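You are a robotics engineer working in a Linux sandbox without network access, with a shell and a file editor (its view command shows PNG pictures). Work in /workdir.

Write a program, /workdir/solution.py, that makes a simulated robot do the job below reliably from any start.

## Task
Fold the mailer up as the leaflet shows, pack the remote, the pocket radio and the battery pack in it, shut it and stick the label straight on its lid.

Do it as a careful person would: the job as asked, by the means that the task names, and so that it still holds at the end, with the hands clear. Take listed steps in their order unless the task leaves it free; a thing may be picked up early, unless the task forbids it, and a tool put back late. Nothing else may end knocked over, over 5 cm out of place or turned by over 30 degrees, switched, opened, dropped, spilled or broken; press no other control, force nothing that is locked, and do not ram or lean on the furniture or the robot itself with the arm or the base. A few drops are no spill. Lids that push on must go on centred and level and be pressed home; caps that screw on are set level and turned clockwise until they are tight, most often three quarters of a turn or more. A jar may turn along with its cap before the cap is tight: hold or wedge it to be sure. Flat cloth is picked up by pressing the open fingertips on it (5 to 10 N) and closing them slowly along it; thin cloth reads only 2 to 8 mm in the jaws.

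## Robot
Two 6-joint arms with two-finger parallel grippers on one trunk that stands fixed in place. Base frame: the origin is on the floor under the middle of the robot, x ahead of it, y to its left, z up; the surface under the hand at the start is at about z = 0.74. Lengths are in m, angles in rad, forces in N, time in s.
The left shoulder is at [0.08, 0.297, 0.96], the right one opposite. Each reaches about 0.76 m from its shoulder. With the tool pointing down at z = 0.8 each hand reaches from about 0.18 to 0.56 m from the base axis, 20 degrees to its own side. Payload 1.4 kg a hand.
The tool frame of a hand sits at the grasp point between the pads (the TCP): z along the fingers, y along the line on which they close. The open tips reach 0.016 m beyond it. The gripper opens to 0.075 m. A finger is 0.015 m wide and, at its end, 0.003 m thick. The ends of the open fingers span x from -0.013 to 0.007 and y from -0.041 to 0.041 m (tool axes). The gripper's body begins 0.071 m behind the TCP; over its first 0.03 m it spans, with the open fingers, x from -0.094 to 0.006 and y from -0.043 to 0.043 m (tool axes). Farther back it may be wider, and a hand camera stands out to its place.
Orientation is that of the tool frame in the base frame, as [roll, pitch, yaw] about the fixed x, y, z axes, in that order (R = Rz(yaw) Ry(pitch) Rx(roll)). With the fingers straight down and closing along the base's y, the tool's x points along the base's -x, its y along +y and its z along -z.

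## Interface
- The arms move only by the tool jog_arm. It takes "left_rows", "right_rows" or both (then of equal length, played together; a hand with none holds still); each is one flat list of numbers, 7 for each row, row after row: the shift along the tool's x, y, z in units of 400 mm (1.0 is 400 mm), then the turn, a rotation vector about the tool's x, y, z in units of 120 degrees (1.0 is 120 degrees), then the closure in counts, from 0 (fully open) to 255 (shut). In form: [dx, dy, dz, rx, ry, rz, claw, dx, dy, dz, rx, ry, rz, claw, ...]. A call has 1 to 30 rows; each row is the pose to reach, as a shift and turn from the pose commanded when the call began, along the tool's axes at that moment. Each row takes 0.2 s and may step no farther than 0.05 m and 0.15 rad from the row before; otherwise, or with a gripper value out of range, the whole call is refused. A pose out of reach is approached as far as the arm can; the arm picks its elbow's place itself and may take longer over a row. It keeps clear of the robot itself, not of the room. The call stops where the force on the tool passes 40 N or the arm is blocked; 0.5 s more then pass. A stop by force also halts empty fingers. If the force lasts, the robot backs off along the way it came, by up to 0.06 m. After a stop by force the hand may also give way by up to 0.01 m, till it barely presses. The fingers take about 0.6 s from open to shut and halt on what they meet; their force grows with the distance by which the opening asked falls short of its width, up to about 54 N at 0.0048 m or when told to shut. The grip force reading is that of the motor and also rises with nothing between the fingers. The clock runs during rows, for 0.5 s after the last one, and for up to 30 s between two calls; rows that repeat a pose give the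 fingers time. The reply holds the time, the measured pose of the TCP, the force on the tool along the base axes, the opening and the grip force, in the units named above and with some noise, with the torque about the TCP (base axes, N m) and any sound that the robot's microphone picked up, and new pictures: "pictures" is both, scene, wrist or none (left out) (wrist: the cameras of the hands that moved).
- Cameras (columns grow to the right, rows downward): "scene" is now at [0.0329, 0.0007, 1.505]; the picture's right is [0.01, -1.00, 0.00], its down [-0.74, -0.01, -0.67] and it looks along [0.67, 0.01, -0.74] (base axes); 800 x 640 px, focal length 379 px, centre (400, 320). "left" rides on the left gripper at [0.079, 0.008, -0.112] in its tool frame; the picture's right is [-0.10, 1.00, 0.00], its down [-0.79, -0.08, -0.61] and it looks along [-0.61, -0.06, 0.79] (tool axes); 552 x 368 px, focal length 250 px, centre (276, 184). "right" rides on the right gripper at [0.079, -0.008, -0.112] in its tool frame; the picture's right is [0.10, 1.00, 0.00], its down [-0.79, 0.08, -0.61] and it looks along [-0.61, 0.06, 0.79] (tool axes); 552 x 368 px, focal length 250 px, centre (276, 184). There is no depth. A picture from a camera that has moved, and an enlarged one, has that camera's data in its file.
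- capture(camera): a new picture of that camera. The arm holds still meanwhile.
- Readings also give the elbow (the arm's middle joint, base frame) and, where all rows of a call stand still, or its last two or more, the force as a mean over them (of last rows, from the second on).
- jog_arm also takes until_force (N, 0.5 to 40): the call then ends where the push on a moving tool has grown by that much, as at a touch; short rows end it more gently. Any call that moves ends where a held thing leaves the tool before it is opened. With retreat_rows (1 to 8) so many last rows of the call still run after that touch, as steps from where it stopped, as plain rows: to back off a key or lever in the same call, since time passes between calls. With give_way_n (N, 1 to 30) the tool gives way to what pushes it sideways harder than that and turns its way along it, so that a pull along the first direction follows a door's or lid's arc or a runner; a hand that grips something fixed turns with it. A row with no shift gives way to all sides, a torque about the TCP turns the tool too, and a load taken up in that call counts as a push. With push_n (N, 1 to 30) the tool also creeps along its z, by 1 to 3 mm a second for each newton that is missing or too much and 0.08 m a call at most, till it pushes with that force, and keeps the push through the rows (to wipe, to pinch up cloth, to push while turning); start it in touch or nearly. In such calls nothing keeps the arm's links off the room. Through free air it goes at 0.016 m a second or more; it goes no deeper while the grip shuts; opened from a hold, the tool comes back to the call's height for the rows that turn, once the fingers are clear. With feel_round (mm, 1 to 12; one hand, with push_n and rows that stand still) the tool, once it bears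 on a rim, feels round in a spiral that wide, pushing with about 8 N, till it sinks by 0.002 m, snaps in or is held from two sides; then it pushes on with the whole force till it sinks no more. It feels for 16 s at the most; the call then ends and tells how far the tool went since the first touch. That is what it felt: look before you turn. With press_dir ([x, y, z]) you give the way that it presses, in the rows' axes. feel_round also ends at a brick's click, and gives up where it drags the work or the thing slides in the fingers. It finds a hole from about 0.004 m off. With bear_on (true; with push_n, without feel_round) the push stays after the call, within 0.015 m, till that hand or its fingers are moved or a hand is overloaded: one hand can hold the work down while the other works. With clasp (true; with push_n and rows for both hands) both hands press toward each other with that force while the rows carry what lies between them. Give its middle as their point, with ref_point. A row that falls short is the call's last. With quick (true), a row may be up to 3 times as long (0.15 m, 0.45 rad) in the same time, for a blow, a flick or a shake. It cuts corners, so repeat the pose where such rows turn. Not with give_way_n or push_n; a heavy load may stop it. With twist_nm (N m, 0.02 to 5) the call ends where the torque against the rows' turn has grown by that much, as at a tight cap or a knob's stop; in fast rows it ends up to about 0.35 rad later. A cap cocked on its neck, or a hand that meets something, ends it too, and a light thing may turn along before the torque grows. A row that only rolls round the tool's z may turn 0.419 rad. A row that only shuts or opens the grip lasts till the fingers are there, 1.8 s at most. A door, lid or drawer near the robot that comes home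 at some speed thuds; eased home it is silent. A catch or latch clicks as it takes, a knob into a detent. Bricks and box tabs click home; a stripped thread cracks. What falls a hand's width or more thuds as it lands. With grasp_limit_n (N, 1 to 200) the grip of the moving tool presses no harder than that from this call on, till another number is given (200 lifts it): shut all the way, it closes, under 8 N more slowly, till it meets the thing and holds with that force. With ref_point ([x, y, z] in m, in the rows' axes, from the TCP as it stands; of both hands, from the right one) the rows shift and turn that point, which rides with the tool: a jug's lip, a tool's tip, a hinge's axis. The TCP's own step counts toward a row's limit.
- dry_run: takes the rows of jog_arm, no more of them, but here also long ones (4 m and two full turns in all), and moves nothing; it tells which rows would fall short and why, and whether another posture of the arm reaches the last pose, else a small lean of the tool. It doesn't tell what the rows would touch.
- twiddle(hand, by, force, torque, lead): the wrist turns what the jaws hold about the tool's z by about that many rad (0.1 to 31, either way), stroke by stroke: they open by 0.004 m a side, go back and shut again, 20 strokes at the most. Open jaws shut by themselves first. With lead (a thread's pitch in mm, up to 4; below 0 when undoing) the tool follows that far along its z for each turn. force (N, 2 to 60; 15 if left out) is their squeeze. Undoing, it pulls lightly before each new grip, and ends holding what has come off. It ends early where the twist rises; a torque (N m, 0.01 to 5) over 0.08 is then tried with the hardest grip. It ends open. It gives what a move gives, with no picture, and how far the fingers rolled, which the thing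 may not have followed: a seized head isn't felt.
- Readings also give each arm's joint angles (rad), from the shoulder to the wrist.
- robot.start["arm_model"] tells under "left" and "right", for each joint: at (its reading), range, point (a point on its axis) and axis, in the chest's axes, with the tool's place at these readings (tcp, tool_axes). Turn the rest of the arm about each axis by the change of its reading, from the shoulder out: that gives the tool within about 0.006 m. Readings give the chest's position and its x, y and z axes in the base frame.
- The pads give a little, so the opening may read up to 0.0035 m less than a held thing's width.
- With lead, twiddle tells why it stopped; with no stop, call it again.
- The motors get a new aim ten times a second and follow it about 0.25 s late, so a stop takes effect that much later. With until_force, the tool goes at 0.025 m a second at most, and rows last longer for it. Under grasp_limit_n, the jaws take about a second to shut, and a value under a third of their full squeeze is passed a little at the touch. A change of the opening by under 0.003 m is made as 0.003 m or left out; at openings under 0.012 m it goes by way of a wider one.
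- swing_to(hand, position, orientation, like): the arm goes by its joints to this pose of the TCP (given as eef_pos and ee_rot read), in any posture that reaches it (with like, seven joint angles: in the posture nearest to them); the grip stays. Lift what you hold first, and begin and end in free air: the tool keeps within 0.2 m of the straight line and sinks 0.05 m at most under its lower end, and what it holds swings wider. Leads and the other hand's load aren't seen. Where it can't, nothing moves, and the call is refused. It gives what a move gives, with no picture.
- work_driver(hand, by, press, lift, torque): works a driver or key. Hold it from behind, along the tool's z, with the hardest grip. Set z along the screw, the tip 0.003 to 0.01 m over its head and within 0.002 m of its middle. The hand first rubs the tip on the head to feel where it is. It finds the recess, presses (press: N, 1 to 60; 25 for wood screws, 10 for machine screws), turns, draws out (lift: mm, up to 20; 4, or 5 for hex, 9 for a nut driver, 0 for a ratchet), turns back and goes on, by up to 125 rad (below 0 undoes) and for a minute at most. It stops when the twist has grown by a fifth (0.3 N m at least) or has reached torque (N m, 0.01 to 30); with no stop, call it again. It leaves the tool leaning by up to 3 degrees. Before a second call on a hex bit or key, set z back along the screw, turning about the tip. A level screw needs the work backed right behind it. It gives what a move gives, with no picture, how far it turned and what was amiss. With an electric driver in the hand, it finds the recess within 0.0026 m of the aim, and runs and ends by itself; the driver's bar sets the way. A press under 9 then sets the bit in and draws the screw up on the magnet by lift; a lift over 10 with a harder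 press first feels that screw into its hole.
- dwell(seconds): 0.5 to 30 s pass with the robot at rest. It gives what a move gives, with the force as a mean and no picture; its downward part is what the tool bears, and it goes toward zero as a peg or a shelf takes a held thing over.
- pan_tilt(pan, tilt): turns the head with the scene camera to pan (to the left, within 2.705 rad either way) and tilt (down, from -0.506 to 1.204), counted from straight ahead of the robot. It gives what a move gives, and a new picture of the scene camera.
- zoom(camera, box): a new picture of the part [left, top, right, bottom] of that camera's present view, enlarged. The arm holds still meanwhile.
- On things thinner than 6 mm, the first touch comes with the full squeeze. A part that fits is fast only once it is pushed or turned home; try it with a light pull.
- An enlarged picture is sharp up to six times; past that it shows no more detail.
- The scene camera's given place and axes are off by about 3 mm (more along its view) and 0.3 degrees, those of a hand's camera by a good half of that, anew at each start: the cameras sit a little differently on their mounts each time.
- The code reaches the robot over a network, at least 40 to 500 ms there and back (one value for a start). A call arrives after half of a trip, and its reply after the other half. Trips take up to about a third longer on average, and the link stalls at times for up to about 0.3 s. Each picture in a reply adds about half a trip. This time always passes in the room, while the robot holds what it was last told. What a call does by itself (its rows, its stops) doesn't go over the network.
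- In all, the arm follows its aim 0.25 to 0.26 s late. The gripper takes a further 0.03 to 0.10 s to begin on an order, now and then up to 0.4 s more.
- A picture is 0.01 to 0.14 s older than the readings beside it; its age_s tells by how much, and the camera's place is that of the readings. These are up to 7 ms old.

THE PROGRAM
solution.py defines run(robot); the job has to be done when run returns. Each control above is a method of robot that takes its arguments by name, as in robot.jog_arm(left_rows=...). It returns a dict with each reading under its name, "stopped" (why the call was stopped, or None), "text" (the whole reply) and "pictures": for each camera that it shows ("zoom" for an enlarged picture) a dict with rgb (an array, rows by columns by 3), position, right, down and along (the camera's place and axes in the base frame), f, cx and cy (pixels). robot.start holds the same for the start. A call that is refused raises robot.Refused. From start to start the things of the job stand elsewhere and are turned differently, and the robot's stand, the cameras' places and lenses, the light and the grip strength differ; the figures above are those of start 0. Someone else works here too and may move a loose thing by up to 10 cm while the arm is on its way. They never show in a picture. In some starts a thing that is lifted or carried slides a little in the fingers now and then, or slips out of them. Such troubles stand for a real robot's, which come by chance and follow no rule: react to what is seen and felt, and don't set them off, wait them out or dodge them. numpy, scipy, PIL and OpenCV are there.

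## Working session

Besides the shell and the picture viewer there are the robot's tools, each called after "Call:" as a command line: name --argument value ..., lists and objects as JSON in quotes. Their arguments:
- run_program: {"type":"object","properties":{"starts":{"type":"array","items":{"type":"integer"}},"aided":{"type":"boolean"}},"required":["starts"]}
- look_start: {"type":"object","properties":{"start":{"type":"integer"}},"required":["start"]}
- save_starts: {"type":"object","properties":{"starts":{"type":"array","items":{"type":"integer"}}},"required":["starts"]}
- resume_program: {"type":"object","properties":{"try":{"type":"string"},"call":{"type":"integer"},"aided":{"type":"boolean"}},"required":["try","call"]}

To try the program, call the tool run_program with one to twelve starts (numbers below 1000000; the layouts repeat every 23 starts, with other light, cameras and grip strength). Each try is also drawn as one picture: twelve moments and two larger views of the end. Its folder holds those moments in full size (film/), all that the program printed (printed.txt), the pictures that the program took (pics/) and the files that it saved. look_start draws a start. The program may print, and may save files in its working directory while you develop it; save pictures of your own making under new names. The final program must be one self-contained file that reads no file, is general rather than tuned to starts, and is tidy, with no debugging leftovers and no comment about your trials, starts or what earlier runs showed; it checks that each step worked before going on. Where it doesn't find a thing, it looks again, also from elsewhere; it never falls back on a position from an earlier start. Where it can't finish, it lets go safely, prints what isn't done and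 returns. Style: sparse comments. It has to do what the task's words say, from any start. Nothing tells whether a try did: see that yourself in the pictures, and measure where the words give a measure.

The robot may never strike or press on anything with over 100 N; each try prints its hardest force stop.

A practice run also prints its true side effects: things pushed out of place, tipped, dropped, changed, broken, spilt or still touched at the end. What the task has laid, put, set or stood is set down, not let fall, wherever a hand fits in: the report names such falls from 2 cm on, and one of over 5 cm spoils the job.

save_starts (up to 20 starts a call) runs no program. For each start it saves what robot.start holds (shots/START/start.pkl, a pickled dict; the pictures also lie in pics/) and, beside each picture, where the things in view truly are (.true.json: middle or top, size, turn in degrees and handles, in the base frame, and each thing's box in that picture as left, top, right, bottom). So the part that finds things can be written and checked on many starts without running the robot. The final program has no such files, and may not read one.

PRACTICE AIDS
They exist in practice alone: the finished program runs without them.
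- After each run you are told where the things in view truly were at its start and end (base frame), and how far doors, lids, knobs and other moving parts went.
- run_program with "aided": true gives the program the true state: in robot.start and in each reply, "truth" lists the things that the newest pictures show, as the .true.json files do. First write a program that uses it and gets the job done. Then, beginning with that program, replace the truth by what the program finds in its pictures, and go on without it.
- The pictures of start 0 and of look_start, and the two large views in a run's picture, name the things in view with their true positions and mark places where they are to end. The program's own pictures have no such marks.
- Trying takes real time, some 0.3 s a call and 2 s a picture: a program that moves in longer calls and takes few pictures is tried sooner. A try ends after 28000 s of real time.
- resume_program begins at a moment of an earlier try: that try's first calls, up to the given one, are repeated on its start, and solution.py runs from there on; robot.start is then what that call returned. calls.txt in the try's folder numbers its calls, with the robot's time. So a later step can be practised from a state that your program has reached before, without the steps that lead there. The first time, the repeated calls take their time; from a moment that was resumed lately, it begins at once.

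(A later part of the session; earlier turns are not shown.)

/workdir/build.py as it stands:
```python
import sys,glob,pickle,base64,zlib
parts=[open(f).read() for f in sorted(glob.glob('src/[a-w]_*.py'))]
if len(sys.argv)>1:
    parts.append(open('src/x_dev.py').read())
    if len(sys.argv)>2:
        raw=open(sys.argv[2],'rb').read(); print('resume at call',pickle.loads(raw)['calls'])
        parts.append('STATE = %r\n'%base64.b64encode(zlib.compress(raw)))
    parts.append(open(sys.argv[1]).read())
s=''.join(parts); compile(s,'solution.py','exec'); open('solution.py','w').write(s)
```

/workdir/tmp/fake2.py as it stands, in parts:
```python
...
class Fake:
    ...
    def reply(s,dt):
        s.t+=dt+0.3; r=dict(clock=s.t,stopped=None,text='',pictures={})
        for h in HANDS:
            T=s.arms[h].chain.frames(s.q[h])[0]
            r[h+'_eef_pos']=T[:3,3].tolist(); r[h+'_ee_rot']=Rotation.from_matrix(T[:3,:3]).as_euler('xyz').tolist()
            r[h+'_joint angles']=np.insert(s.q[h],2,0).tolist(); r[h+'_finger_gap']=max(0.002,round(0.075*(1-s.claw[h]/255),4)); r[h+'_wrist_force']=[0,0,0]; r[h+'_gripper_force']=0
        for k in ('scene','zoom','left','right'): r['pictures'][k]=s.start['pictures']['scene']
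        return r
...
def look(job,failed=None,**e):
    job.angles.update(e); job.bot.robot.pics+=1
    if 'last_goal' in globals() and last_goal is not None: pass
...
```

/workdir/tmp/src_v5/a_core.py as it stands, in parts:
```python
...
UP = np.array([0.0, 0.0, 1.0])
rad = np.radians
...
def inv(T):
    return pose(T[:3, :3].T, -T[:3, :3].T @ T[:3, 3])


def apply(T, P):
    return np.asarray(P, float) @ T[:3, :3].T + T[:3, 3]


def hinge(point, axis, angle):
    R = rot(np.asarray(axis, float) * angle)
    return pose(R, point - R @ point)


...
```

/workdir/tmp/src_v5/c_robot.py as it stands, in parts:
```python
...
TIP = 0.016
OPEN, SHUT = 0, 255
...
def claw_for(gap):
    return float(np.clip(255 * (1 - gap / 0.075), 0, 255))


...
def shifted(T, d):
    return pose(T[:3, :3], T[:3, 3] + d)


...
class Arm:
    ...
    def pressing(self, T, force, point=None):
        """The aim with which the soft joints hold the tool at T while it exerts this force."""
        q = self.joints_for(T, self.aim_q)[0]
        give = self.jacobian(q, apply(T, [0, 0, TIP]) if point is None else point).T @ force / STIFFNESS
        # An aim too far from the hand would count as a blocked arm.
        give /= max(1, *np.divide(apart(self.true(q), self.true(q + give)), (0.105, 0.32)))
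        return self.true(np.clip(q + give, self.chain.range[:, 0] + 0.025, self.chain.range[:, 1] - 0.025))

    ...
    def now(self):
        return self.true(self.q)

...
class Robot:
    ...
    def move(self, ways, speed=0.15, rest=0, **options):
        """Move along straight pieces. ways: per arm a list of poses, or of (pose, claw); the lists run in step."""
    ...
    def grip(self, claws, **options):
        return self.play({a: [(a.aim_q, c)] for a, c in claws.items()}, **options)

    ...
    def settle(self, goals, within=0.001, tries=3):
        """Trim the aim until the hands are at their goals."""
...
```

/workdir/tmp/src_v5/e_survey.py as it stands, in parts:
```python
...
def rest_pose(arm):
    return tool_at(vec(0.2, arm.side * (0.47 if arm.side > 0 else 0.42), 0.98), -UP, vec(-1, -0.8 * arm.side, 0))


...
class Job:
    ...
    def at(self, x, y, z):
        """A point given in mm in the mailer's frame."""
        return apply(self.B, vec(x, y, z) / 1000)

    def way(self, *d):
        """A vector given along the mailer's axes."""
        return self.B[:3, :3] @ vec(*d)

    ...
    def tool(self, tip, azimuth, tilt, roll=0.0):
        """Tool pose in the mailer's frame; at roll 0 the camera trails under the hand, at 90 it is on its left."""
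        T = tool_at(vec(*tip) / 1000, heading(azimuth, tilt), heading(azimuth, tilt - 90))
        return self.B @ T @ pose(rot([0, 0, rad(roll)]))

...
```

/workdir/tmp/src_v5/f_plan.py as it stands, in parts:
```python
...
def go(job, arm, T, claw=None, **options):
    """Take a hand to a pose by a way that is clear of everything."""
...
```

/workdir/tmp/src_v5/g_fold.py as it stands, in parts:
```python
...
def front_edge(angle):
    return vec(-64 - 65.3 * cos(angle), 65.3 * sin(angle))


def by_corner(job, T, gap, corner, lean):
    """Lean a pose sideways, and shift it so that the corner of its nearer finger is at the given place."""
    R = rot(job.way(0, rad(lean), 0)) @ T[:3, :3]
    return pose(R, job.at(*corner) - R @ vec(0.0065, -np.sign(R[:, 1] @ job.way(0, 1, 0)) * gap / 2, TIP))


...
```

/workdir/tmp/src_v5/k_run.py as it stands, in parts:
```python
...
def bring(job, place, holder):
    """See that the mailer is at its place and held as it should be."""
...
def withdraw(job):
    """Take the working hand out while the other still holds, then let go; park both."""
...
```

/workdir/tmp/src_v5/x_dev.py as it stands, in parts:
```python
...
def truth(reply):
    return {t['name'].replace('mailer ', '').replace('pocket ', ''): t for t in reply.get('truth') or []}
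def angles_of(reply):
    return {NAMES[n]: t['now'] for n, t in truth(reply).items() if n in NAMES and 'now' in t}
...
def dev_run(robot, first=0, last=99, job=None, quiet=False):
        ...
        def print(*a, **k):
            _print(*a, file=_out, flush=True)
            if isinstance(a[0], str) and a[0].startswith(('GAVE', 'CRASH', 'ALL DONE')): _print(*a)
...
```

```bash
cd /workdir; cat > tmp/e059.py <<'EOF'
V1 = ((0.5, 71.8), (2.5, 68.6), (5, 65.4), (8, 62.2), (11.5, 59), (15, 59))
V2 = ((2, 71.8), (4.5, 68.6), (7.5, 65.4), (11, 62.2), (15, 59))
V3 = ((0, 71.8), (1, 71.8), (2, 68.6), (3, 68.6), (4, 65.4), (5.5, 65.4), (7, 62.2), (9, 62.2), (12, 59), (15, 59))
VARIANTS = dict(A=(0, 1, 20, None), B=(-1, 2, 20, V1), C=(-1, 5, 20, V1), D=(0, 5, 20, V2), E=(-1, 5, 26, V1), F=(-1, 5, 20, V3), G=(0, 5, 20, None), H=(0, 2, 20, V2))
def trial(job, key):
    bot, arm = job.bot, job.right
    a0, fy, fz, rows = VARIANTS[key]
    def pinch(x, y, z, tilt):
        return by_corner(job, job.tool((0, 0, 0), 90, tilt, -90), arm.gap, (x, y, z), 22)
    def near_pad():
        return apply(inv(job.B) @ arm.now, [0.0065, -np.sign(arm.now[:3, 1] @ job.way(0, 1, 0)) * arm.gap / 2, TIP]) * 1000
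    def follow_pad():
        job.B = shifted(job.B, job.way(0, near_pad()[1] - edge, 0) / 1000)
    def turned(angle):
        return hinge(job.at(0, -64, 1.5), job.way(-1, 0, 0), rad(angle)) @ pinch(x, edge, 0, 3)
    def lifted(angle, fy=fy):
        return arm.pressing(turned(angle), job.way(0, fy, -fz), job.at(x, -60, 3))
    edge = front_edge(0)[0]
    go(job, arm, pinch(30, -137, 35, 8), OPEN)
    bot.move({arm: pinch(30, -137, 6, 8)})
    bot.settle({arm: pinch(30, -137, 6, 8)}, 0.002, 1)
    bot.move({arm: arm.pressing(pinch(30, -137, 0, 8), -1.5 * UP, job.at(30, -137, 0))}, speed=0.04, rest=1)
    z0 = near_pad()[2]; b0 = np.array(truth(bot.reply)['mailer']['centre']); f0 = angles_of(bot.reply)['front']
    for ahead in (3, 8, 13, 18):
        bot.move({arm: arm.pressing(pinch(38 + ahead, edge + ahead, 0, 8), job.way(1.5, 1.5, -1.5), job.at(41, edge, 0))}, speed=0.04)
        if near_pad()[1] > edge + 1.5:
            break
    follow_pad()
    x = near_pad()[0]
    bot.move({arm: [arm.pressing(pinch(x, edge, 0, 3), job.way(0, 0.5, -4)), lifted(a0, 1), lifted(a0)]}, speed=0.08, grasp_limit_n=28)
    p = near_pad(); b1 = np.array(truth(bot.reply)['mailer']['centre'])
    if rows is None:
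        bot.move({arm: (lifted(0), claw_for(0.065))}, rest=2)
        follow_pad()
        bot.move({arm: [(lifted(a), claw_for(g)) for a, g in ((7, 0.062), (15, 0.059))]}, speed=0.07, heed_slips=True)
    else:
        follow_pad()
        bot.move({arm: [(lifted(a), claw_for(g / 1000)) for a, g in rows]}, heed_slips=True)
    b2 = np.array(truth(bot.reply)['mailer']['centre'])
    print(f'TRIAL {key} f0 {f0:.1f} p {p[1]:.0f} {p[2] - z0:.1f} -> F {angles_of(bot.reply)["front"]:.0f} gap {arm.gap * 1e3:.1f} {bot.reply["right_gripper_force"]:.0f}N slid {(b1 - b0)[0] * 1e3:.0f} {(b2 - b0)[0] * 1e3:.0f} {bot.reply["stopped"] or ""}')
    bot.move({arm: (shifted(arm.now, 0.002 * UP), claw_for(0.059))})
    bot.grip({arm: OPEN}, grasp_limit_n=200)
    bot.move({arm: [shifted(arm.aim, job.way(0, -0.012, 0.015)), pinch(x, -150, 70, 0)]})
    job.look(front=1)
def run(robot):
    job = dev_run(robot, 0, 2, quiet=True)
    keys = list(VARIANTS); np.random.default_rng(int(job.B[0, 3] * 1e6)).shuffle(keys)
    for key in keys:
        try:
            bring(job, 'work', None)
            go(job, job.left, rest_pose(job.left))
            trial(job, key)
        except Trouble as t:
            print('TRIAL', key, 'trouble', t)
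            withdraw(job); job.look()
EOF
python3 build.py tmp/e059.py; cat tmp/fake2.py | head -70
```

```text
"""kinematic dry run of the whole job:  python3 tmp/fake2.py START [first last]"""
import sys,os,pickle,glob,numpy as np,time
exec(''.join(open(f).read() for f in sorted(glob.glob('/workdir/src/[a-x]_*.py'))))
os.makedirs('/tmp/fake',exist_ok=True); os.chdir('/tmp/fake')
N=int(sys.argv[1])
class Refused(Exception): pass
class Fake:
    Refused=Refused
    def __init__(s):
        s.start=pickle.load(open(f'/workdir/shots/{N}/start.pkl','rb')); s.arms={h:Arm(s.start,h) for h in HANDS}
        s.order={h:a.order.copy() for h,a in s.arms.items()}; s.q={h:a.q.copy() for h,a in s.arms.items()}; s.claw={h:0 for h in HANDS}; s.t=0; s.n=0; s.pics=0
    def reply(s,dt):
        s.t+=dt+0.3; r=dict(clock=s.t,stopped=None,text='',pictures={})
        for h in HANDS:
            T=s.arms[h].chain.frames(s.q[h])[0]
            r[h+'_eef_pos']=T[:3,3].tolist(); r[h+'_ee_rot']=Rotation.from_matrix(T[:3,:3]).as_euler('xyz').tolist()
            r[h+'_joint angles']=np.insert(s.q[h],2,0).tolist(); r[h+'_finger_gap']=max(0.002,round(0.075*(1-s.claw[h]/255),4)); r[h+'_wrist_force']=[0,0,0]; r[h+'_gripper_force']=0
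        for k in ('scene','zoom','left','right'): r['pictures'][k]=s.start['pictures']['scene']
        return r
    def check(s):
        A,B=(s.arms[h].balls(s.q[h],0.075*(1-s.claw[h]/255)) for h in HANDS)
        jm=min(np.minimum(s.q[h]-a.chain.range[:,0],a.chain.range[:,1]-s.q[h]).min() for h,a in s.arms.items())
        T=[job.things[n] for n in ('feeder','leaflet','wall') if n in job.things]
        for h,X in zip(HANDS,(A,B)):
            g=gap_to_blocks(X,FIXED[1:])
            if g.min()<-0.006 and os.environ.get('V'): print('     STAND',s.n,h,g.argmin(),(X[g.argmin()]*1e3).round(),'tip',(apply(s.arms[h].true(s.q[h]),[0,0,TIP])*1e3).round())
            if T:
                g=gap_to_blocks(X,T)
                if g.min()<-0.006 and os.environ.get('V'): print('     THING',s.n,h,g.argmin(),(X[g.argmin()]*1e3).round(),'%.0f'%(g.min()*1e3),'tip',(apply(s.arms[h].true(s.q[h]),[0,0,TIP])*1e3).round())
        return [jm*1e2,1e3*gap_to_balls(A,B).min(),1e3*gap_to_blocks(np.vstack([A,B]),FIXED[1:]).min(),1e3*gap_to_blocks(np.vstack([A,B]),T).min() if T else 99]
    def jog_arm(s,**k):
        s.n+=1; rows={h:np.reshape(k[h+'_rows'],(-1,7)) for h in HANDS if h+'_rows' in k}; n=len(next(iter(rows.values()))); assert n<=30
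        O=dict(s.order); C=[]
        for i in range(n):
            for h,r in rows.items():
                T=O[h]@pose(rot(r[i,3:6]*rad(120)),r[i,:3]*0.4); d,a=apart(T,s.order[h])
                if d>0.05 or a>0.15: print('   FAKE refused step',h,i,d,a)
                s.order[h]=T; s.q[h],m=s.arms[h].chain.solve(T,s.q[h]); s.claw[h]=r[i,6]
                if m>0.002: print('   FAKE miss',h,i,m)
            if i%2==0 or i==n-1: C.append(s.check())
        c=np.min(C,0)
        if c[0]<1.5 or c[1:].min()<2: print('   call',s.n,'rows',n,list(rows),'joint %.0f arms %.0f stand %.0f things %.0f'%tuple(c),'<<<<<<')
        return s.reply(0.2*n+0.5)
    def __getattr__(s,name):
        if name.startswith('_'): raise AttributeError
        def f(**k): s.n+=1; return s.reply(k.get('seconds',0))
        return f
d=pickle.load(open(f'/workdir/runs/{"048" if N<12 else "057"}_start{N}/survey.pkl','rb'))
TR={t['name'].replace('pocket ',''):t for w in d['views'].values() for t in w['truth'] or []}
def get_ready(job):
    job.park(); job.B=d['B']; w=d['views']['all']; v=View.__new__(View); v.__dict__.update(w['view']); v.table=table_tint([v])
    job.bot.overview=lambda *a: v
    job.measure_room()
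    for n in SIZES: job.note(n,shifted(flat_pose(*TR[n]['centre'][:2],rad(TR[n]['yaw'])),0.075*UP*(n=='label')))
    print('low',job.low,'high',job.high)
def look(job,failed=None,**e):
    job.angles.update(e); job.bot.robot.pics+=1
    if 'last_goal' in globals() and last_goal is not None: pass
Job.get_ready=get_ready; Job.look=look
def search(job,n): return job.note(n,job.places[n])
Job.search=search; Job.spot=lambda job,view,name,near=None,z=None: label_goal(job) if z else None
find_thing=lambda *a,**k: None
holds=lambda arm,name: True
robot_mask=lambda *a: 0
audit_thing=lab=peek=say=checkpoint=lambda *a,**k: None
_sd=set_down
def set_down(job,name,goal,*a):
    _sd(job,name,goal,*a); job.places[name]=flat_pose(*goal[:2,3],yaw_of(goal)); print('  SET',name,goal[:2,3])
def seek_in_box(job,name): job.note(name,job.places[name]); return True
_dn=draw_near
```

Call:
run_program --starts '[7,1,12,14,16,19,9,11,22,21,15,6]' --aided true

```text
start 7: the program ran to its end; ended at 420 s after 198 calls; force stops 1, the hardest at 40 N; side effects: none; picture: runs/059_start7/film.png
truly, at the start (base frame, m): mailer middle [0.415, -0.078, 0.741], turned -86.0 degrees; remote middle [0.583, 0.295, 0.748], turned 92.0 degrees; mailer inside top [0.419, -0.078, 0.743], turned -86.0 degrees; pocket radio middle [0.312, 0.284, 0.749], turned 96.0 degrees; battery pack middle [0.566, 0.155, 0.748], turned -42.0 degrees; label middle [0.486, -0.407, 0.815], turned -80.0 degrees; mailer front wall middle [0.319, -0.085, 0.741], turned to 0.0 degrees (shut 90.0, open 0.0); mailer right front ear middle [0.329, -0.213, 0.741], turned to -0.0 degrees (shut 90.0, open 0.0); mailer right outer wall middle [0.425, -0.214, 0.741], turned to 0.0 degrees (shut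 90.0, open 0.0); mailer left front ear middle [0.311, 0.043, 0.741], turned to -0.0 degrees (shut 90.0, open 0.0); mailer right wall top middle [0.427, -0.25, 0.741], turned to 0.0 degrees (shut 90.0, open 0.0); mailer right inner wall middle [0.43, -0.285, 0.741], turned to 0.0 degrees (shut 90.0, open 0.0); mailer back wall middle [0.511, -0.071, 0.741], turned to -0.0 degrees (shut 90.0, open 0.0); mailer left outer wall middle [0.405, 0.057, 0.741], turned to 0.0 degrees (shut 90.0, open 0.0); mailer right back ear middle [0.519, -0.2, 0.741], turned to 0.0 degrees (shut 90.0, open 0.0); mailer left wall top middle [0.403, 0.093, 0.741], turned to 0.0 degrees (shut 90.0, open 0.0)
truly, at the end (base frame, m): mailer middle [0.421, 0.002, 0.742], turned -87.0 degrees; remote middle [0.485, 0.336, 0.748], turned 91.0 degrees; mailer inside top [0.425, 0.003, 0.743], turned -87.0 degrees; pocket radio middle [0.305, 0.321, 0.749], turned 90.0 degrees; battery pack middle [0.405, 0.363, 0.748], turned 0.0 degrees; mailer front wall middle [0.325, -0.002, 0.742], turned to 1.0 degrees (shut 90.0, open 0.0); mailer right front ear middle [0.332, -0.131, 0.742], turned to 0.3 degrees (shut 90.0, open 0.0); mailer right outer wall middle [0.427, -0.133, 0.742], turned to 0.3 degrees (shut 90.0, open 0.0); mailer right wall top middle [0.429, -0.169, 0.742], turned to -0.2 degrees (shut 90.0, open 0.0); mailer left front ear middle [0.319, 0.126, 0.742], turned to 0.1 degrees (shut 90.0, open 0.0); mailer right inner wall middle [0.431, -0.204, 0.742], turned to 0.1 degrees (shut 90.0, open 0.0); mailer back wall middle [0.517, 0.007, 0.742], turned to -0.0 degrees (shut 90.0, open 0.0); mailer left outer wall middle [0.414, 0.138, 0.742], turned to 0.2 degrees (shut 90.0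, open 0.0); mailer left wall top middle [0.412, 0.174, 0.742], turned to 0.2 degrees (shut 90.0, open 0.0); mailer left back ear middle [0.51, 0.136, 0.742], turned to 0.2 degrees (shut 90.0, open 0.0); mailer left inner wall middle [0.411, 0.209, 0.742], turned to -0.0 degrees (shut 90.0, open 0.0)
truly, parts that move: mailer front wall turns from 90 (shut) to 0 (open) degrees: 0 at the start, 0 to 1.3 on the way, 1 at the end; mailer right front ear turns from 90 (shut) to 0 (open) degrees: -0 at the start, -0 to 0.3 on the way, 0.3 at the end; mailer right outer wall turns from 90 (shut) to 0 (open) degrees: 0 at the start, 0 to 0.3 on the way, 0.3 at the end; mailer left front ear turns from 90 (shut) to 0 (open) degrees: -0 at the start, -0 to 0.2 on the way, 0.1 at the end; mailer right wall top turns from 90 (shut) to 0 (open) degrees: 0 at the start, -0.2 to 0 on the way, -0.2 at the end; mailer right inner wall turns from 90 (shut) to 0 (open) degrees: 0 at the start, 0 to 0.3 on the way, 0.1 at the end; mailer back wall turns from 90 (shut) to 0 (open) degrees: -0 at the start, -0.1 to -0 on the way, -0 at the end; mailer left outer wall turns from 90 (shut) to 0 (open) degrees: 0 at the start, 0 to 0.2 on the way, 0.2 at the end

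start 1: the program ran to its end; ended at 425 s after 219 calls; force stops 2, the hardest at 40 N; side effects: none; picture: runs/059_start1/film.png
truly, at the start (base frame, m): mailer middle [0.403, 0.129, 0.741], turned -123.0 degrees; remote middle [0.476, 0.436, 0.748], turned -10.0 degrees; mailer inside top [0.406, 0.127, 0.743], turned -123.0 degrees; pocket radio middle [0.316, 0.432, 0.749], turned -54.0 degrees; battery pack middle [0.642, 0.488, 0.748], turned 87.0 degrees; label middle [0.345, -0.22, 0.815], turned -88.0 degrees; label feeder middle [0.371, -0.219, 0.777], turned -88.0 degrees; mailer left front ear middle [0.394, 0.289, 0.741], turned to -0.0 degrees (shut 90.0, open 0.0); mailer front wall middle [0.323, 0.182, 0.741], turned to 0.0 degrees (shut 90.0, open 0.0); mailer left outer wall middle [0.478, 0.242, 0.741], turned to 0.0 degrees (shut 90.0, open 0.0); mailer left wall top middle [0.498, 0.272, 0.741], turned to 0.0 degrees (shut 90.0, open 0.0); mailer left inner wall middle [0.517, 0.302, 0.741], turned to 0.0 degrees (shut 90.0, open 0.0); mailer right inner wall middle [0.289, -0.044, 0.741], turned to 0.0 degrees (shut 90.0, open 0.0); mailer left back ear middle [0.553, 0.184, 0.741], turned to 0.0 degrees (shut 90.0, open 0.0); mailer right front ear middle [0.253, 0.074, 0.741], turned to -0.0 degrees (shut 90.0, open 0.0); mailer right lid wing middle [0.5, -0.074, 0.741], turned to 0.0 degrees (shut 90.0, open 0.0)
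truly, at the end (base frame, m): mailer middle [0.438, 0.128, 0.742], turned -85.0 degrees; remote middle [0.427, 0.497, 0.748], turned -45.0 degrees; mailer inside top [0.442, 0.129, 0.743], turned -85.0 degrees; pocket radio middle [0.306, 0.541, 0.749], turned -90.0 degrees; battery pack middle [0.642, 0.488, 0.748], turned 87.0 degrees; label middle [0.345, -0.22, 0.815], turned -88.0 degrees; mailer front wall middle [0.342, 0.119, 0.742], turned to 0.1 degrees (shut 90.0, open 0.0); mailer right front ear middle [0.355, -0.009, 0.742], turned to 0.6 degrees (shut 90.0, open 0.0); mailer right outer wall middle [0.45, -0.007, 0.742], turned to 0.2 degrees (shut 90.0, open 0.0); mailer right wall top middle [0.453, -0.043, 0.742], turned to -0.1 degrees (shut 90.0, open 0.0); mailer left front ear middle [0.331, 0.248, 0.742], turned to 0.1 degrees (shut 90.0, open 0.0); mailer right inner wall middle [0.457, -0.078, 0.742], turned to 0.0 degrees (shut 90.0, open 0.0); mailer left outer wall middle [0.425, 0.264, 0.742], turned to 0.1 degrees (shut 90.0, open 0.0); mailer back wall middle [0.534, 0.137, 0.742], turned to -0.1 degrees (shut 90.0, open 0.0); mailer left wall top middle [0.422, 0.299, 0.742], turned to 0.2 degrees (shut 90.0, open 0.0); mailer left back ear middle [0.521, 0.265, 0.742], turned to 0.0 degrees (shut 90.0, open 0.0)
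truly, parts that move: mailer left front ear turns from 90 (shut) to 0 (open) degrees: -0 at the start, -0 to 0.2 on the way, 0.1 at the end; mailer front wall turns from 90 (shut) to 0 (open) degrees: 0 at the start, 0 to 12.7 on the way, 0.1 at the end; mailer left outer wall turns from 90 (shut) to 0 (open) degrees: 0 at the start, 0 to 0.4 on the way, 0.1 at the end; mailer left wall top turns from 90 (shut) to 0 (open) degrees: 0 at the start, 0 to 0.3 on the way, 0.2 at the end; mailer left inner wall turns from 90 (shut) to 0 (open) degrees: 0 at the start, 0 to 0 on the way, -0 at the end; mailer right inner wall turns from 90 (shut) to 0 (open) degrees: 0 at the start, 0 to 0.2 on the way, 0 at the end; mailer left back ear turns from 90 (shut) to 0 (open) degrees: 0 at the start, 0 to 0 on the way, 0 at the end; mailer right front ear turns from 90 (shut) to 0 (open) degrees: -0 at the start, -0 to 0.6 on the way, 0.6 at the end

start 12: the program ran to its end; ended at 318 s after 160 calls; force stops 1, the hardest at 40 N; side effects: none; picture: runs/059_start12/film.png
truly, at the start (base frame, m): mailer middle [0.449, 0.077, 0.741], turned -110.0 degrees; remote middle [0.414, 0.432, 0.748], turned 77.0 degrees; mailer inside top [0.452, 0.076, 0.743], turned -110.0 degrees; pocket radio middle [0.545, 0.373, 0.749], turned -29.0 degrees; battery pack middle [0.657, 0.389, 0.748], turned 9.0 degrees; label middle [0.668, -0.373, 0.815], turned -53.0 degrees; mailer right front ear middle [0.316, -0.012, 0.741], turned to -0.0 degrees (shut 90.0, open 0.0); mailer right wall top middle [0.391, -0.085, 0.741], turned to 0.0 degrees (shut 90.0, open 0.0); mailer right outer wall middle [0.403, -0.051, 0.741], turned to 0.0 degrees (shut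 90.0, open 0.0); mailer right inner wall middle [0.379, -0.118, 0.741], turned to 0.0 degrees (shut 90.0, open 0.0); mailer front wall middle [0.358, 0.109, 0.741], turned to 0.0 degrees (shut 90.0, open 0.0); mailer right back ear middle [0.495, -0.076, 0.741], turned to 0.0 degrees (shut 90.0, open 0.0); mailer back wall middle [0.54, 0.045, 0.741], turned to -0.0 degrees (shut 90.0, open 0.0); mailer left front ear middle [0.402, 0.23, 0.741], turned to -0.0 degrees (shut 90.0, open 0.0); mailer left outer wall middle [0.494, 0.205, 0.741], turned to 0.0 degrees (shut 90.0, open 0.0); mailer right lid wing middle [0.591, -0.097, 0.741], turned to 0.0 degrees (shut 90.0, open 0.0)
truly, at the end (base frame, m): mailer middle [0.5, 0.0, 0.742], turned -86.0 degrees; remote middle [0.414, 0.432, 0.748], turned 77.0 degrees; mailer inside top [0.504, 0.0, 0.743], turned -86.0 degrees; pocket radio middle [0.545, 0.373, 0.749], turned -29.0 degrees; battery pack middle [0.657, 0.389, 0.748], turned 9.0 degrees; label middle [0.668, -0.373, 0.815], turned -53.0 degrees; mailer front wall middle [0.404, -0.006, 0.742], turned to 0.1 degrees (shut 90.0, open 0.0); mailer right front ear middle [0.413, -0.135, 0.742], turned to 0.1 degrees (shut 90.0, open 0.0); mailer right outer wall middle [0.509, -0.136, 0.742], turned to 0.0 degrees (shut 90.0, open 0.0); mailer left front ear middle [0.398, 0.122, 0.742], turned to 0.1 degrees (shut 90.0, open 0.0); mailer right wall top middle [0.511, -0.172, 0.742], turned to -0.1 degrees (shut 90.0, open 0.0); mailer right inner wall middle [0.513, -0.207, 0.742], turned to 0.1 degrees (shut 90.0, open 0.0); mailer left outer wall middle [0.492, 0.135, 0.742], turned to 0.1 degrees (shut 90.0, open 0.0); mailer back wall middle [0.597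, 0.006, 0.742], turned to -0.1 degrees (shut 90.0, open 0.0); mailer right back ear middle [0.603, -0.123, 0.742], turned to 0.1 degrees (shut 90.0, open 0.0); mailer left wall top middle [0.49, 0.171, 0.742], turned to -0.1 degrees (shut 90.0, open 0.0)
truly, parts that move: mailer right front ear turns from 90 (shut) to 0 (open) degrees: -0 at the start, -0 to 0.4 on the way, 0.1 at the end; mailer right wall top turns from 90 (shut) to 0 (open) degrees: 0 at the start, -0.2 to 0 on the way, -0.1 at the end; mailer right outer wall turns from 90 (shut) to 0 (open) degrees: 0 at the start, 0 to 0.7 on the way, 0 at the end; mailer right inner wall turns from 90 (shut) to 0 (open) degrees: 0 at the start, 0 to 0.2 on the way, 0.1 at the end; mailer front wall turns from 90 (shut) to 0 (open) degrees: 0 at the start, 0 to 0.8 on the way, 0.1 at the end; mailer right back ear turns from 90 (shut) to 0 (open) degrees: 0 at the start, 0 to 0.1 on the way, 0.1 at the end; mailer back wall turns from 90 (shut) to 0 (open) degrees: -0 at the start, -0.1 to -0 on the way, -0.1 at the end; mailer left front ear turns from 90 (shut) to 0 (open) degrees: -0 at the start, -0 to 0.1 on the way, 0.1 at the end

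start 14: the program ran to its end; ended at 394 s after 212 calls; force stops 1, the hardest at 40 N; side effects: none; picture: runs/059_start14/film.png
truly, at the start (base frame, m): mailer middle [0.423, -0.101, 0.741], turned -118.0 degrees; remote middle [0.63, 0.218, 0.748], turned 175.0 degrees; mailer inside top [0.427, -0.103, 0.743], turned -118.0 degrees; pocket radio middle [0.491, 0.216, 0.749], turned 69.0 degrees; battery pack middle [0.648, -0.001, 0.748], turned -24.0 degrees; label middle [0.567, -0.483, 0.815], turned -50.0 degrees; mailer right outer wall middle [0.36, -0.222, 0.741], turned to 0.0 degrees (shut 90.0, open 0.0); mailer right wall top middle [0.343, -0.253, 0.741], turned to 0.0 degrees (shut 90.0, open 0.0); mailer right inner wall middle [0.327, -0.285, 0.741], turned to 0.0 degrees (shut 90.0, open 0.0); mailer left front ear middle [0.399, 0.057, 0.741], turned to -0.0 degrees (shut 90.0, open 0.0); mailer right front ear middle [0.279, -0.171, 0.741], turned to -0.0 degrees (shut 90.0, open 0.0); mailer right back ear middle [0.448, -0.259, 0.741], turned to 0.0 degrees (shut 90.0, open 0.0); mailer front wall middle [0.338, -0.056, 0.741], turned to 0.0 degrees (shut 90.0, open 0.0); mailer left outer wall middle [0.487, 0.019, 0.741], turned to 0.0 degrees (shut 90.0, open 0.0); mailer back wall middle [0.509, -0.146, 0.741], turned to -0.0 degrees (shut 90.0, open 0.0); mailer left wall top middle [0.503, 0.051, 0.741], turned to 0.0 degrees (shut 90.0, open 0.0)
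truly, at the end (base frame, m): mailer middle [0.466, -0.001, 0.742], turned -85.0 degrees; remote middle [0.454, 0.357, 0.748], turned -180.0 degrees; mailer inside top [0.47, 0.0, 0.743], turned -85.0 degrees; pocket radio middle [0.442, 0.437, 0.749], turned 1.0 degrees; battery pack middle [0.539, 0.259, 0.748], turned -45.0 degrees; mailer front wall middle [0.37, -0.009, 0.742], turned to 0.4 degrees (shut 90.0, open 0.0); mailer right front ear middle [0.383, -0.137, 0.742], turned to 0.4 degrees (shut 90.0, open 0.0); mailer right outer wall middle [0.479, -0.136, 0.742], turned to 0.3 degrees (shut 90.0, open 0.0); mailer right wall top middle [0.482, -0.172, 0.742], turned to -0.1 degrees (shut 90.0, open 0.0); mailer left front ear middle [0.359, 0.119, 0.742], turned to 0.2 degrees (shut 90.0, open 0.0); mailer right inner wall middle [0.485, -0.207, 0.742], turned to 0.0 degrees (shut 90.0, open 0.0); mailer left outer wall middle [0.454, 0.135, 0.742], turned to 0.2 degrees (shut 90.0, open 0.0); mailer back wall middle [0.562, 0.008, 0.742], turned to -0.0 degrees (shut 90.0, open 0.0); mailer right back ear middle [0.573, -0.12, 0.742], turned to 0.2 degrees (shut 90.0, open 0.0); mailer left wall top middle [0.45, 0.171, 0.742], turned to -0.0 degrees (shut 90.0, open 0.0); mailer left back ear middle [0.549, 0.136, 0.742], turned to 0.4 degrees (shut 90.0, open 0.0)
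truly, parts that move: mailer right outer wall turns from 90 (shut) to 0 (open) degrees: 0 at the start, -0.1 to 0.4 on the way, 0.3 at the end; mailer right wall top turns from 90 (shut) to 0 (open) degrees: 0 at the start, -0.3 to 0.3 on the way, -0.1 at the end; mailer right inner wall turns from 90 (shut) to 0 (open) degrees: 0 at the start, 0 to 0.3 on the way, 0 at the end; mailer left front ear turns from 90 (shut) to 0 (open) degrees: -0 at the start, -0 to 0.3 on the way, 0.2 at the end; mailer right front ear turns from 90 (shut) to 0 (open) degrees: -0 at the start, -0 to 0.4 on the way, 0.4 at the end; mailer right back ear turns from 90 (shut) to 0 (open) degrees: 0 at the start, 0 to 0.2 on the way, 0.2 at the end; mailer front wall turns from 90 (shut) to 0 (open) degrees: 0 at the start, -0.5 to 15 on the way, 0.4 at the end; mailer left outer wall turns from 90 (shut) to 0 (open) degrees: 0 at the start, 0 to 0.3 on the way, 0.2 at the end

start 16: the program ran to its end; ended at 440 s after 236 calls; force stops 1, the hardest at 40 N; side effects: none; picture: runs/059_start16/film.png
truly, at the start (base frame, m): mailer middle [0.389, 0.08, 0.741], turned -97.0 degrees; remote middle [0.581, 0.38, 0.748], turned 16.0 degrees; mailer inside top [0.393, 0.079, 0.743], turned -97.0 degrees; pocket radio middle [0.404, 0.416, 0.749], turned 90.0 degrees; battery pack middle [0.562, 0.246, 0.748], turned 178.0 degrees; label middle [0.485, -0.21, 0.815], turned -111.0 degrees; mailer left front ear middle [0.311, 0.219, 0.741], turned to -0.0 degrees (shut 90.0, open 0.0); mailer left inner wall middle [0.415, 0.285, 0.741], turned to 0.0 degrees (shut 90.0, open 0.0); mailer left wall top middle [0.411, 0.25, 0.741], turned to 0.0 degrees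 (shut 90.0, open 0.0); mailer left outer wall middle [0.406, 0.215, 0.741], turned to 0.0 degrees (shut 90.0, open 0.0); mailer front wall middle [0.294, 0.092, 0.741], turned to 0.0 degrees (shut 90.0, open 0.0); mailer left back ear middle [0.5, 0.195, 0.741], turned to 0.0 degrees (shut 90.0, open 0.0); label feeder middle [0.509, -0.219, 0.777], turned -111.0 degrees; mailer right inner wall middle [0.363, -0.126, 0.741], turned to 0.0 degrees (shut 90.0, open 0.0); mailer back wall middle [0.485, 0.068, 0.741], turned to -0.0 degrees (shut 90.0, open 0.0); mailer right wall top middle [0.368, -0.091, 0.741], turned to 0.0 degrees (shut 90.0, open 0.0)
truly, at the end (base frame, m): mailer middle [0.414, 0.112, 0.742], turned -87.0 degrees; remote middle [0.399, 0.532, 0.748], turned 0.0 degrees; mailer inside top [0.418, 0.112, 0.743], turned -87.0 degrees; pocket radio middle [0.443, 0.433, 0.749], turned 90.0 degrees; battery pack middle [0.307, 0.45, 0.748], turned -45.0 degrees; label middle [0.485, -0.21, 0.815], turned -111.0 degrees; mailer front wall middle [0.318, 0.108, 0.742], turned to 0.2 degrees (shut 90.0, open 0.0); mailer right front ear middle [0.325, -0.021, 0.742], turned to 0.3 degrees (shut 90.0, open 0.0); mailer right outer wall middle [0.42, -0.024, 0.742], turned to 0.1 degrees (shut 90.0, open 0.0); mailer right wall top middle [0.422, -0.06, 0.742], turned to -0.1 degrees (shut 90.0, open 0.0); mailer left front ear middle [0.313, 0.236, 0.742], turned to 0.3 degrees (shut 90.0, open 0.0); mailer right inner wall middle [0.423, -0.095, 0.742], turned to 0.1 degrees (shut 90.0, open 0.0); mailer left outer wall middle [0.408, 0.248, 0.742], turned to 0.1 degrees (shut 90.0, open 0.0); mailer back wall middle [0.511, 0.116, 0.742], turned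 to -0.0 degrees (shut 90.0, open 0.0); mailer left wall top middle [0.407, 0.284, 0.742], turned to 0.4 degrees (shut 90.0, open 0.0); mailer left back ear middle [0.504, 0.245, 0.742], turned to 0.1 degrees (shut 90.0, open 0.0)
truly, parts that move: mailer left front ear turns from 90 (shut) to 0 (open) degrees: -0 at the start, -0 to 0.3 on the way, 0.3 at the end; mailer left inner wall turns from 90 (shut) to 0 (open) degrees: 0 at the start, 0 to 0.1 on the way, -0 at the end; mailer left wall top turns from 90 (shut) to 0 (open) degrees: 0 at the start, 0 to 0.7 on the way, 0.4 at the end; mailer left outer wall turns from 90 (shut) to 0 (open) degrees: 0 at the start, 0 to 0.2 on the way, 0.1 at the end; mailer front wall turns from 90 (shut) to 0 (open) degrees: 0 at the start, -0.5 to 13.4 on the way, 0.2 at the end; mailer left back ear turns from 90 (shut) to 0 (open) degrees: 0 at the start, 0 to 0.1 on the way, 0.1 at the end; mailer right inner wall turns from 90 (shut) to 0 (open) degrees: 0 at the start, 0 to 0.3 on the way, 0.1 at the end; mailer back wall turns from 90 (shut) to 0 (open) degrees: -0 at the start, -0.1 to 0.1 on the way, -0 at the end

start 19: the program ran to its end; ended at 312 s after 160 calls; force stops 0; side effects: none; picture: runs/059_start19/film.png
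truly, at the start (base frame, m): mailer middle [0.4, -0.008, 0.741], turned -72.0 degrees; remote middle [0.437, 0.304, 0.748], turned 79.0 degrees; mailer inside top [0.403, -0.007, 0.743], turned -72.0 degrees; pocket radio middle [0.678, 0.426, 0.749], turned -9.0 degrees; battery pack middle [0.538, 0.316, 0.748], turned -7.0 degrees; label middle [0.5, -0.379, 0.815], turned -53.0 degrees; label feeder middle [0.521, -0.364, 0.777], turned -53.0 degrees; mailer right front ear middle [0.35, -0.16, 0.741], turned to -0.0 degrees (shut 90.0, open 0.0); mailer right inner wall middle [0.465, -0.205, 0.741], turned to 0.0 degrees (shut 90.0, open 0.0); mailer left inner wall middle [0.334, 0.188, 0.741], turned to 0.0 degrees (shut 90.0, open 0.0); mailer right wall top middle [0.454, -0.171, 0.741], turned to 0.0 degrees (shut 90.0, open 0.0); mailer right outer wall middle [0.443, -0.137, 0.741], turned to 0.0 degrees (shut 90.0, open 0.0); mailer left wall top middle [0.345, 0.155, 0.741], turned to 0.0 degrees (shut 90.0, open 0.0)
truly, at the end (base frame, m): mailer middle [0.469, 0.002, 0.742], turned -85.0 degrees; remote middle [0.39, 0.361, 0.748], turned 45.0 degrees; mailer inside top [0.473, 0.003, 0.743], turned -85.0 degrees; pocket radio middle [0.678, 0.426, 0.749], turned -9.0 degrees; battery pack middle [0.538, 0.316, 0.748], turned -7.0 degrees; mailer front wall middle [0.373, -0.006, 0.742], turned to 0.2 degrees (shut 90.0, open 0.0); mailer right front ear middle [0.385, -0.134, 0.742], turned to 0.5 degrees (shut 90.0, open 0.0); mailer right outer wall middle [0.48, -0.133, 0.742], turned to 0.2 degrees (shut 90.0, open 0.0); mailer right wall top middle [0.483, -0.169, 0.742], turned to -0.1 degrees (shut 90.0, open 0.0); mailer left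 front ear middle [0.363, 0.122, 0.742], turned to 0.3 degrees (shut 90.0, open 0.0); mailer right inner wall middle [0.486, -0.204, 0.742], turned to 0.1 degrees (shut 90.0, open 0.0); mailer left outer wall middle [0.457, 0.138, 0.742], turned to 0.2 degrees (shut 90.0, open 0.0); mailer back wall middle [0.565, 0.01, 0.742], turned to -0.1 degrees (shut 90.0, open 0.0); mailer left wall top middle [0.454, 0.173, 0.742], turned to 0.2 degrees (shut 90.0, open 0.0); mailer left back ear middle [0.553, 0.138, 0.742], turned to 0.3 degrees (shut 90.0, open 0.0); mailer left inner wall middle [0.452, 0.209, 0.742], turned to -0.0 degrees (shut 90.0, open 0.0)
truly, parts that move: mailer right front ear turns from 90 (shut) to 0 (open) degrees: -0 at the start, -0 to 0.5 on the way, 0.5 at the end; mailer right inner wall turns from 90 (shut) to 0 (open) degrees: 0 at the start, 0 to 0.4 on the way, 0.1 at the end; mailer left inner wall turns from 90 (shut) to 0 (open) degrees: 0 at the start, 0 to 0 on the way, -0 at the end; mailer right wall top turns from 90 (shut) to 0 (open) degrees: 0 at the start, -0.3 to 0 on the way, -0.1 at the end; mailer right outer wall turns from 90 (shut) to 0 (open) degrees: 0 at the start, 0 to 0.4 on the way, 0.2 at the end; mailer left wall top turns from 90 (shut) to 0 (open) degrees: 0 at the start, 0 to 0.5 on the way, 0.2 at the end; mailer left outer wall turns from 90 (shut) to 0 (open) degrees: 0 at the start, 0 to 0.2 on the way, 0.2 at the end; mailer left back ear turns from 90 (shut) to 0 (open) degrees: 0 at the start, 0 to 0.3 on the way, 0.3 at the end

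start 9: the program ran to its end; ended at 380 s after 224 calls; force stops 1, the hardest at 40 N; side effects: none; picture: runs/059_start9/film.png
truly, at the start (base frame, m): mailer middle [0.424, -0.166, 0.741], turned -118.0 degrees; remote middle [0.683, 0.225, 0.748], turned 171.0 degrees; mailer inside top [0.427, -0.168, 0.743], turned -118.0 degrees; pocket radio middle [0.689, 0.088, 0.749], turned -171.0 degrees; battery pack middle [0.455, 0.232, 0.748], turned -128.0 degrees; label middle [0.409, -0.461, 0.815], turned -107.0 degrees; mailer front wall middle [0.339, -0.121, 0.741], turned to 0.0 degrees (shut 90.0, open 0.0); mailer right front ear middle [0.279, -0.235, 0.741], turned to -0.0 degrees (shut 90.0, open 0.0); mailer right outer wall middle [0.36, -0.286, 0.741], turned to 0.0 degrees (shut 90.0, open 0.0); mailer right wall top middle [0.343, -0.318, 0.741], turned to 0.0 degrees (shut 90.0, open 0.0); mailer back wall middle [0.509, -0.211, 0.741], turned to -0.0 degrees (shut 90.0, open 0.0); mailer right inner wall middle [0.327, -0.349, 0.741], turned to 0.0 degrees (shut 90.0, open 0.0); mailer right back ear middle [0.448, -0.324, 0.741], turned to 0.0 degrees (shut 90.0, open 0.0); mailer left front ear middle [0.4, -0.008, 0.741], turned to -0.0 degrees (shut 90.0, open 0.0); mailer left outer wall middle [0.488, -0.046, 0.741], turned to 0.0 degrees (shut 90.0, open 0.0); mailer left wall top middle [0.504, -0.014, 0.741], turned to 0.0 degrees (shut 90.0, open 0.0)
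truly, at the end (base frame, m): mailer middle [0.453, -0.008, 0.742], turned -88.0 degrees; remote middle [0.46, 0.41, 0.748], turned 180.0 degrees; mailer inside top [0.457, -0.008, 0.743], turned -88.0 degrees; pocket radio middle [0.34, 0.312, 0.749], turned -84.0 degrees; battery pack middle [0.484, 0.31, 0.748], turned -135.0 degrees; mailer front wall middle [0.357, -0.012, 0.742], turned to 0.1 degrees (shut 90.0, open 0.0); mailer right front ear middle [0.363, -0.14, 0.742], turned to 0.4 degrees (shut 90.0, open 0.0); mailer right outer wall middle [0.458, -0.144, 0.742], turned to 0.1 degrees (shut 90.0, open 0.0); mailer right wall top middle [0.46, -0.18, 0.742], turned to -0.1 degrees (shut 90.0, open 0.0); mailer left front ear middle [0.353, 0.117, 0.742], turned to 0.1 degrees (shut 90.0, open 0.0); mailer right inner wall middle [0.461, -0.215, 0.742], turned to 0.1 degrees (shut 90.0, open 0.0); mailer back wall middle [0.55, -0.004, 0.742], turned to -0.0 degrees (shut 90.0, open 0.0); mailer left outer wall middle [0.448, 0.128, 0.742], turned to 0.0 degrees (shut 90.0, open 0.0); mailer left wall top middle [0.447, 0.164, 0.742], turned to 0.0 degrees (shut 90.0, open 0.0); mailer left back ear middle [0.544, 0.124, 0.742], turned to 0.2 degrees (shut 90.0, open 0.0); mailer left inner wall middle [0.446, 0.199, 0.742], turned to -0.0 degrees (shut 90.0, open 0.0)
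truly, parts that move: mailer front wall turns from 90 (shut) to 0 (open) degrees: 0 at the start, -0.8 to 14.4 on the way, 0.1 at the end; mailer right front ear turns from 90 (shut) to 0 (open) degrees: -0 at the start, -0 to 0.4 on the way, 0.4 at the end; mailer right outer wall turns from 90 (shut) to 0 (open) degrees: 0 at the start, -0.2 to 0.6 on the way, 0.1 at the end; mailer right wall top turns from 90 (shut) to 0 (open) degrees: 0 at the start, -0.4 to 0.3 on the way, -0.1 at the end; mailer back wall turns from 90 (shut) to 0 (open) degrees: -0 at the start, -0.1 to 0.2 on the way, -0 at the end; mailer right inner wall turns from 90 (shut) to 0 (open) degrees: 0 at the start, 0 to 0.4 on the way, 0.1 at the end; mailer right back ear turns from 90 (shut) to 0 (open) degrees: 0 at the start, 0 to 0.3 on the way, 0.2 at the end; mailer left front ear turns from 90 (shut) to 0 (open) degrees: -0 at the start, -0.1 to 0.4 on the way, 0.1 at the end

start 11: the program ran to its end; ended at 317 s after 174 calls; force stops 1, the hardest at 40 N; side effects: none; picture: runs/059_start11/film.png
truly, at the start (base frame, m): mailer middle [0.421, 0.061, 0.741], turned -60.0 degrees; remote middle [0.629, 0.506, 0.748], turned -86.0 degrees; mailer inside top [0.424, 0.063, 0.743], turned -60.0 degrees; pocket radio middle [0.362, 0.342, 0.749], turned 143.0 degrees; battery pack middle [0.486, 0.521, 0.748], turned 176.0 degrees; label middle [0.539, -0.327, 0.815], turned -72.0 degrees; mailer front wall middle [0.337, 0.013, 0.741], turned to 0.0 degrees (shut 90.0, open 0.0); mailer left front ear middle [0.274, 0.125, 0.741], turned to -0.0 degrees (shut 90.0, open 0.0); mailer right front ear middle [0.403, -0.098, 0.741], turned to -0.0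 degrees (shut 90.0, open 0.0); mailer left outer wall middle [0.353, 0.179, 0.741], turned to 0.0 degrees (shut 90.0, open 0.0); mailer left wall top middle [0.335, 0.21, 0.741], turned to 0.0 degrees (shut 90.0, open 0.0); mailer right outer wall middle [0.489, -0.057, 0.741], turned to 0.0 degrees (shut 90.0, open 0.0); mailer left inner wall middle [0.317, 0.24, 0.741], turned to 0.0 degrees (shut 90.0, open 0.0); mailer right wall top middle [0.507, -0.088, 0.741], turned to 0.0 degrees (shut 90.0, open 0.0); mailer back wall middle [0.505, 0.109, 0.741], turned to -0.0 degrees (shut 90.0, open 0.0); mailer left back ear middle [0.439, 0.22, 0.741], turned to 0.0 degrees (shut 90.0, open 0.0)
truly, at the end (base frame, m): mailer middle [0.466, -0.006, 0.742], turned -85.0 degrees; remote middle [0.629, 0.506, 0.748], turned -86.0 degrees; mailer inside top [0.47, -0.006, 0.743], turned -85.0 degrees; pocket radio middle [0.366, 0.374, 0.749], turned 135.0 degrees; battery pack middle [0.486, 0.521, 0.748], turned 176.0 degrees; label middle [0.539, -0.327, 0.815], turned -72.0 degrees; mailer front wall middle [0.37, -0.015, 0.742], turned to 0.1 degrees (shut 90.0, open 0.0); mailer right front ear middle [0.383, -0.143, 0.742], turned to 0.3 degrees (shut 90.0, open 0.0); mailer right outer wall middle [0.479, -0.141, 0.742], turned to 0.1 degrees (shut 90.0, open 0.0); mailer left front ear middle [0.359, 0.113, 0.742], turned to 0.0 degrees (shut 90.0, open 0.0); mailer right wall top middle [0.482, -0.177, 0.742], turned to -0.1 degrees (shut 90.0, open 0.0); mailer left outer wall middle [0.454, 0.129, 0.742], turned to 0.1 degrees (shut 90.0, open 0.0); mailer right inner wall middle [0.485, -0.212, 0.742], turned to 0.1 degrees (shut 90.0, open 0.0); mailer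 back wall middle [0.562, 0.003, 0.742], turned to -0.0 degrees (shut 90.0, open 0.0); mailer left wall top middle [0.45, 0.165, 0.742], turned to 0.8 degrees (shut 90.0, open 0.0); mailer left inner wall middle [0.447, 0.2, 0.742], turned to -0.1 degrees (shut 90.0, open 0.0)
truly, parts that move: mailer front wall turns from 90 (shut) to 0 (open) degrees: 0 at the start, -0.6 to 14.6 on the way, 0.1 at the end; mailer left front ear turns from 90 (shut) to 0 (open) degrees: -0 at the start, -0 to 0.7 on the way, 0 at the end; mailer right front ear turns from 90 (shut) to 0 (open) degrees: -0 at the start, -0 to 0.3 on the way, 0.3 at the end; mailer left outer wall turns from 90 (shut) to 0 (open) degrees: 0 at the start, 0 to 0.3 on the way, 0.1 at the end; mailer left wall top turns from 90 (shut) to 0 (open) degrees: 0 at the start, 0 to 1 on the way, 0.8 at the end; mailer right outer wall turns from 90 (shut) to 0 (open) degrees: 0 at the start, 0 to 0.4 on the way, 0.1 at the end; mailer left inner wall turns from 90 (shut) to 0 (open) degrees: 0 at the start, -0.1 to 0 on the way, -0.1 at the end; mailer right wall top turns from 90 (shut) to 0 (open) degrees: 0 at the start, -0.3 to 0 on the way, -0.1 at the end

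start 22: the program ran to its end; ended at 290 s after 180 calls; force stops 1, the hardest at 40 N; side effects: none; picture: runs/059_start22/film.png
truly, at the start (base frame, m): mailer middle [0.361, 0.088, 0.741], turned -63.0 degrees; remote middle [0.274, 0.435, 0.748], turned 56.0 degrees; mailer inside top [0.365, 0.09, 0.743], turned -63.0 degrees; pocket radio middle [0.551, 0.477, 0.749], turned -37.0 degrees; battery pack middle [0.46, 0.379, 0.748], turned 178.0 degrees; label middle [0.299, -0.276, 0.815], turned -105.0 degrees; label feeder middle [0.324, -0.283, 0.777], turned -105.0 degrees; mailer left inner wall middle [0.266, 0.272, 0.741], turned to 0.0 degrees (shut 90.0, open 0.0); mailer left wall top middle [0.282, 0.241, 0.741], turned to 0.0 degrees (shut 90.0, open 0.0); mailer left back ear middle [0.387, 0.246, 0.741], turned to 0.0 degrees (shut 90.0, open 0.0); mailer left outer wall middle [0.299, 0.209, 0.741], turned to 0.0 degrees (shut 90.0, open 0.0); mailer left lid wing middle [0.479, 0.28, 0.741], turned to 0.0 degrees (shut 90.0, open 0.0); mailer left front ear middle [0.218, 0.159, 0.741], turned to -0.0 degrees (shut 90.0, open 0.0); mailer back wall middle [0.447, 0.133, 0.741], turned to -0.0 degrees (shut 90.0, open 0.0); mailer lid middle [0.531, 0.176, 0.741], turned to 0.0 degrees (shut 90.0, open 0.0); mailer right front ear middle [0.336, -0.07, 0.741], turned to -0.0 degrees (shut 90.0, open 0.0)
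truly, at the end (base frame, m): mailer middle [0.424, 0.063, 0.742], turned -86.0 degrees; remote middle [0.274, 0.435, 0.748], turned 56.0 degrees; mailer inside top [0.428, 0.064, 0.743], turned -86.0 degrees; pocket radio middle [0.551, 0.477, 0.749], turned -37.0 degrees; battery pack middle [0.426, 0.451, 0.748], turned 180.0 degrees; label middle [0.299, -0.276, 0.815], turned -105.0 degrees; mailer front wall middle [0.328, 0.057, 0.742], turned to 0.1 degrees (shut 90.0, open 0.0); mailer right front ear middle [0.337, -0.071, 0.742], turned to 0.6 degrees (shut 90.0, open 0.0); mailer right outer wall middle [0.433, -0.072, 0.742], turned to 0.1 degrees (shut 90.0, open 0.0); mailer right wall top middle [0.435, -0.108, 0.742], turned to -0.1 degrees (shut 90.0, open 0.0); mailer left front ear middle [0.321, 0.186, 0.742], turned to 0.1 degrees (shut 90.0, open 0.0); mailer right inner wall middle [0.437, -0.143, 0.742], turned to 0.1 degrees (shut 90.0, open 0.0); mailer back wall middle [0.521, 0.069, 0.742], turned to -0.0 degrees (shut 90.0, open 0.0); mailer left outer wall middle [0.416, 0.199, 0.742], turned to 0.1 degrees (shut 90.0, open 0.0); mailer left wall top middle [0.414, 0.235, 0.742], turned to 0.3 degrees (shut 90.0, open 0.0); mailer left back ear middle [0.512, 0.198, 0.742], turned to 0.2 degrees (shut 90.0, open 0.0)
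truly, parts that move: mailer left inner wall turns from 90 (shut) to 0 (open) degrees: 0 at the start, -0.1 to 0 on the way, -0.1 at the end; mailer left wall top turns from 90 (shut) to 0 (open) degrees: 0 at the start, 0 to 0.3 on the way, 0.3 at the end; mailer left back ear turns from 90 (shut) to 0 (open) degrees: 0 at the start, 0 to 0.2 on the way, 0.2 at the end; mailer left outer wall turns from 90 (shut) to 0 (open) degrees: 0 at the start, 0 to 0.2 on the way, 0.1 at the end; mailer left lid wing turns from 90 (shut) to 0 (open) degrees: 0 at the start, 0 to 0.1 on the way, 0.1 at the end; mailer left front ear turns from 90 (shut) to 0 (open) degrees: -0 at the start, -0 to 0.3 on the way, 0.1 at the end; mailer back wall turns from 90 (shut) to 0 (open) degrees: -0 at the start, -0.1 to 0.2 on the way, -0 at the end; mailer lid turns from 90 (shut) to 0 (open) degrees: 0 at the start, 0 to 0 on the way, 0 at the end

start 21: the program ran to its end; ended at 414 s after 217 calls; force stops 2, the hardest at 40 N; side effects: none; picture: runs/059_start21/film.png
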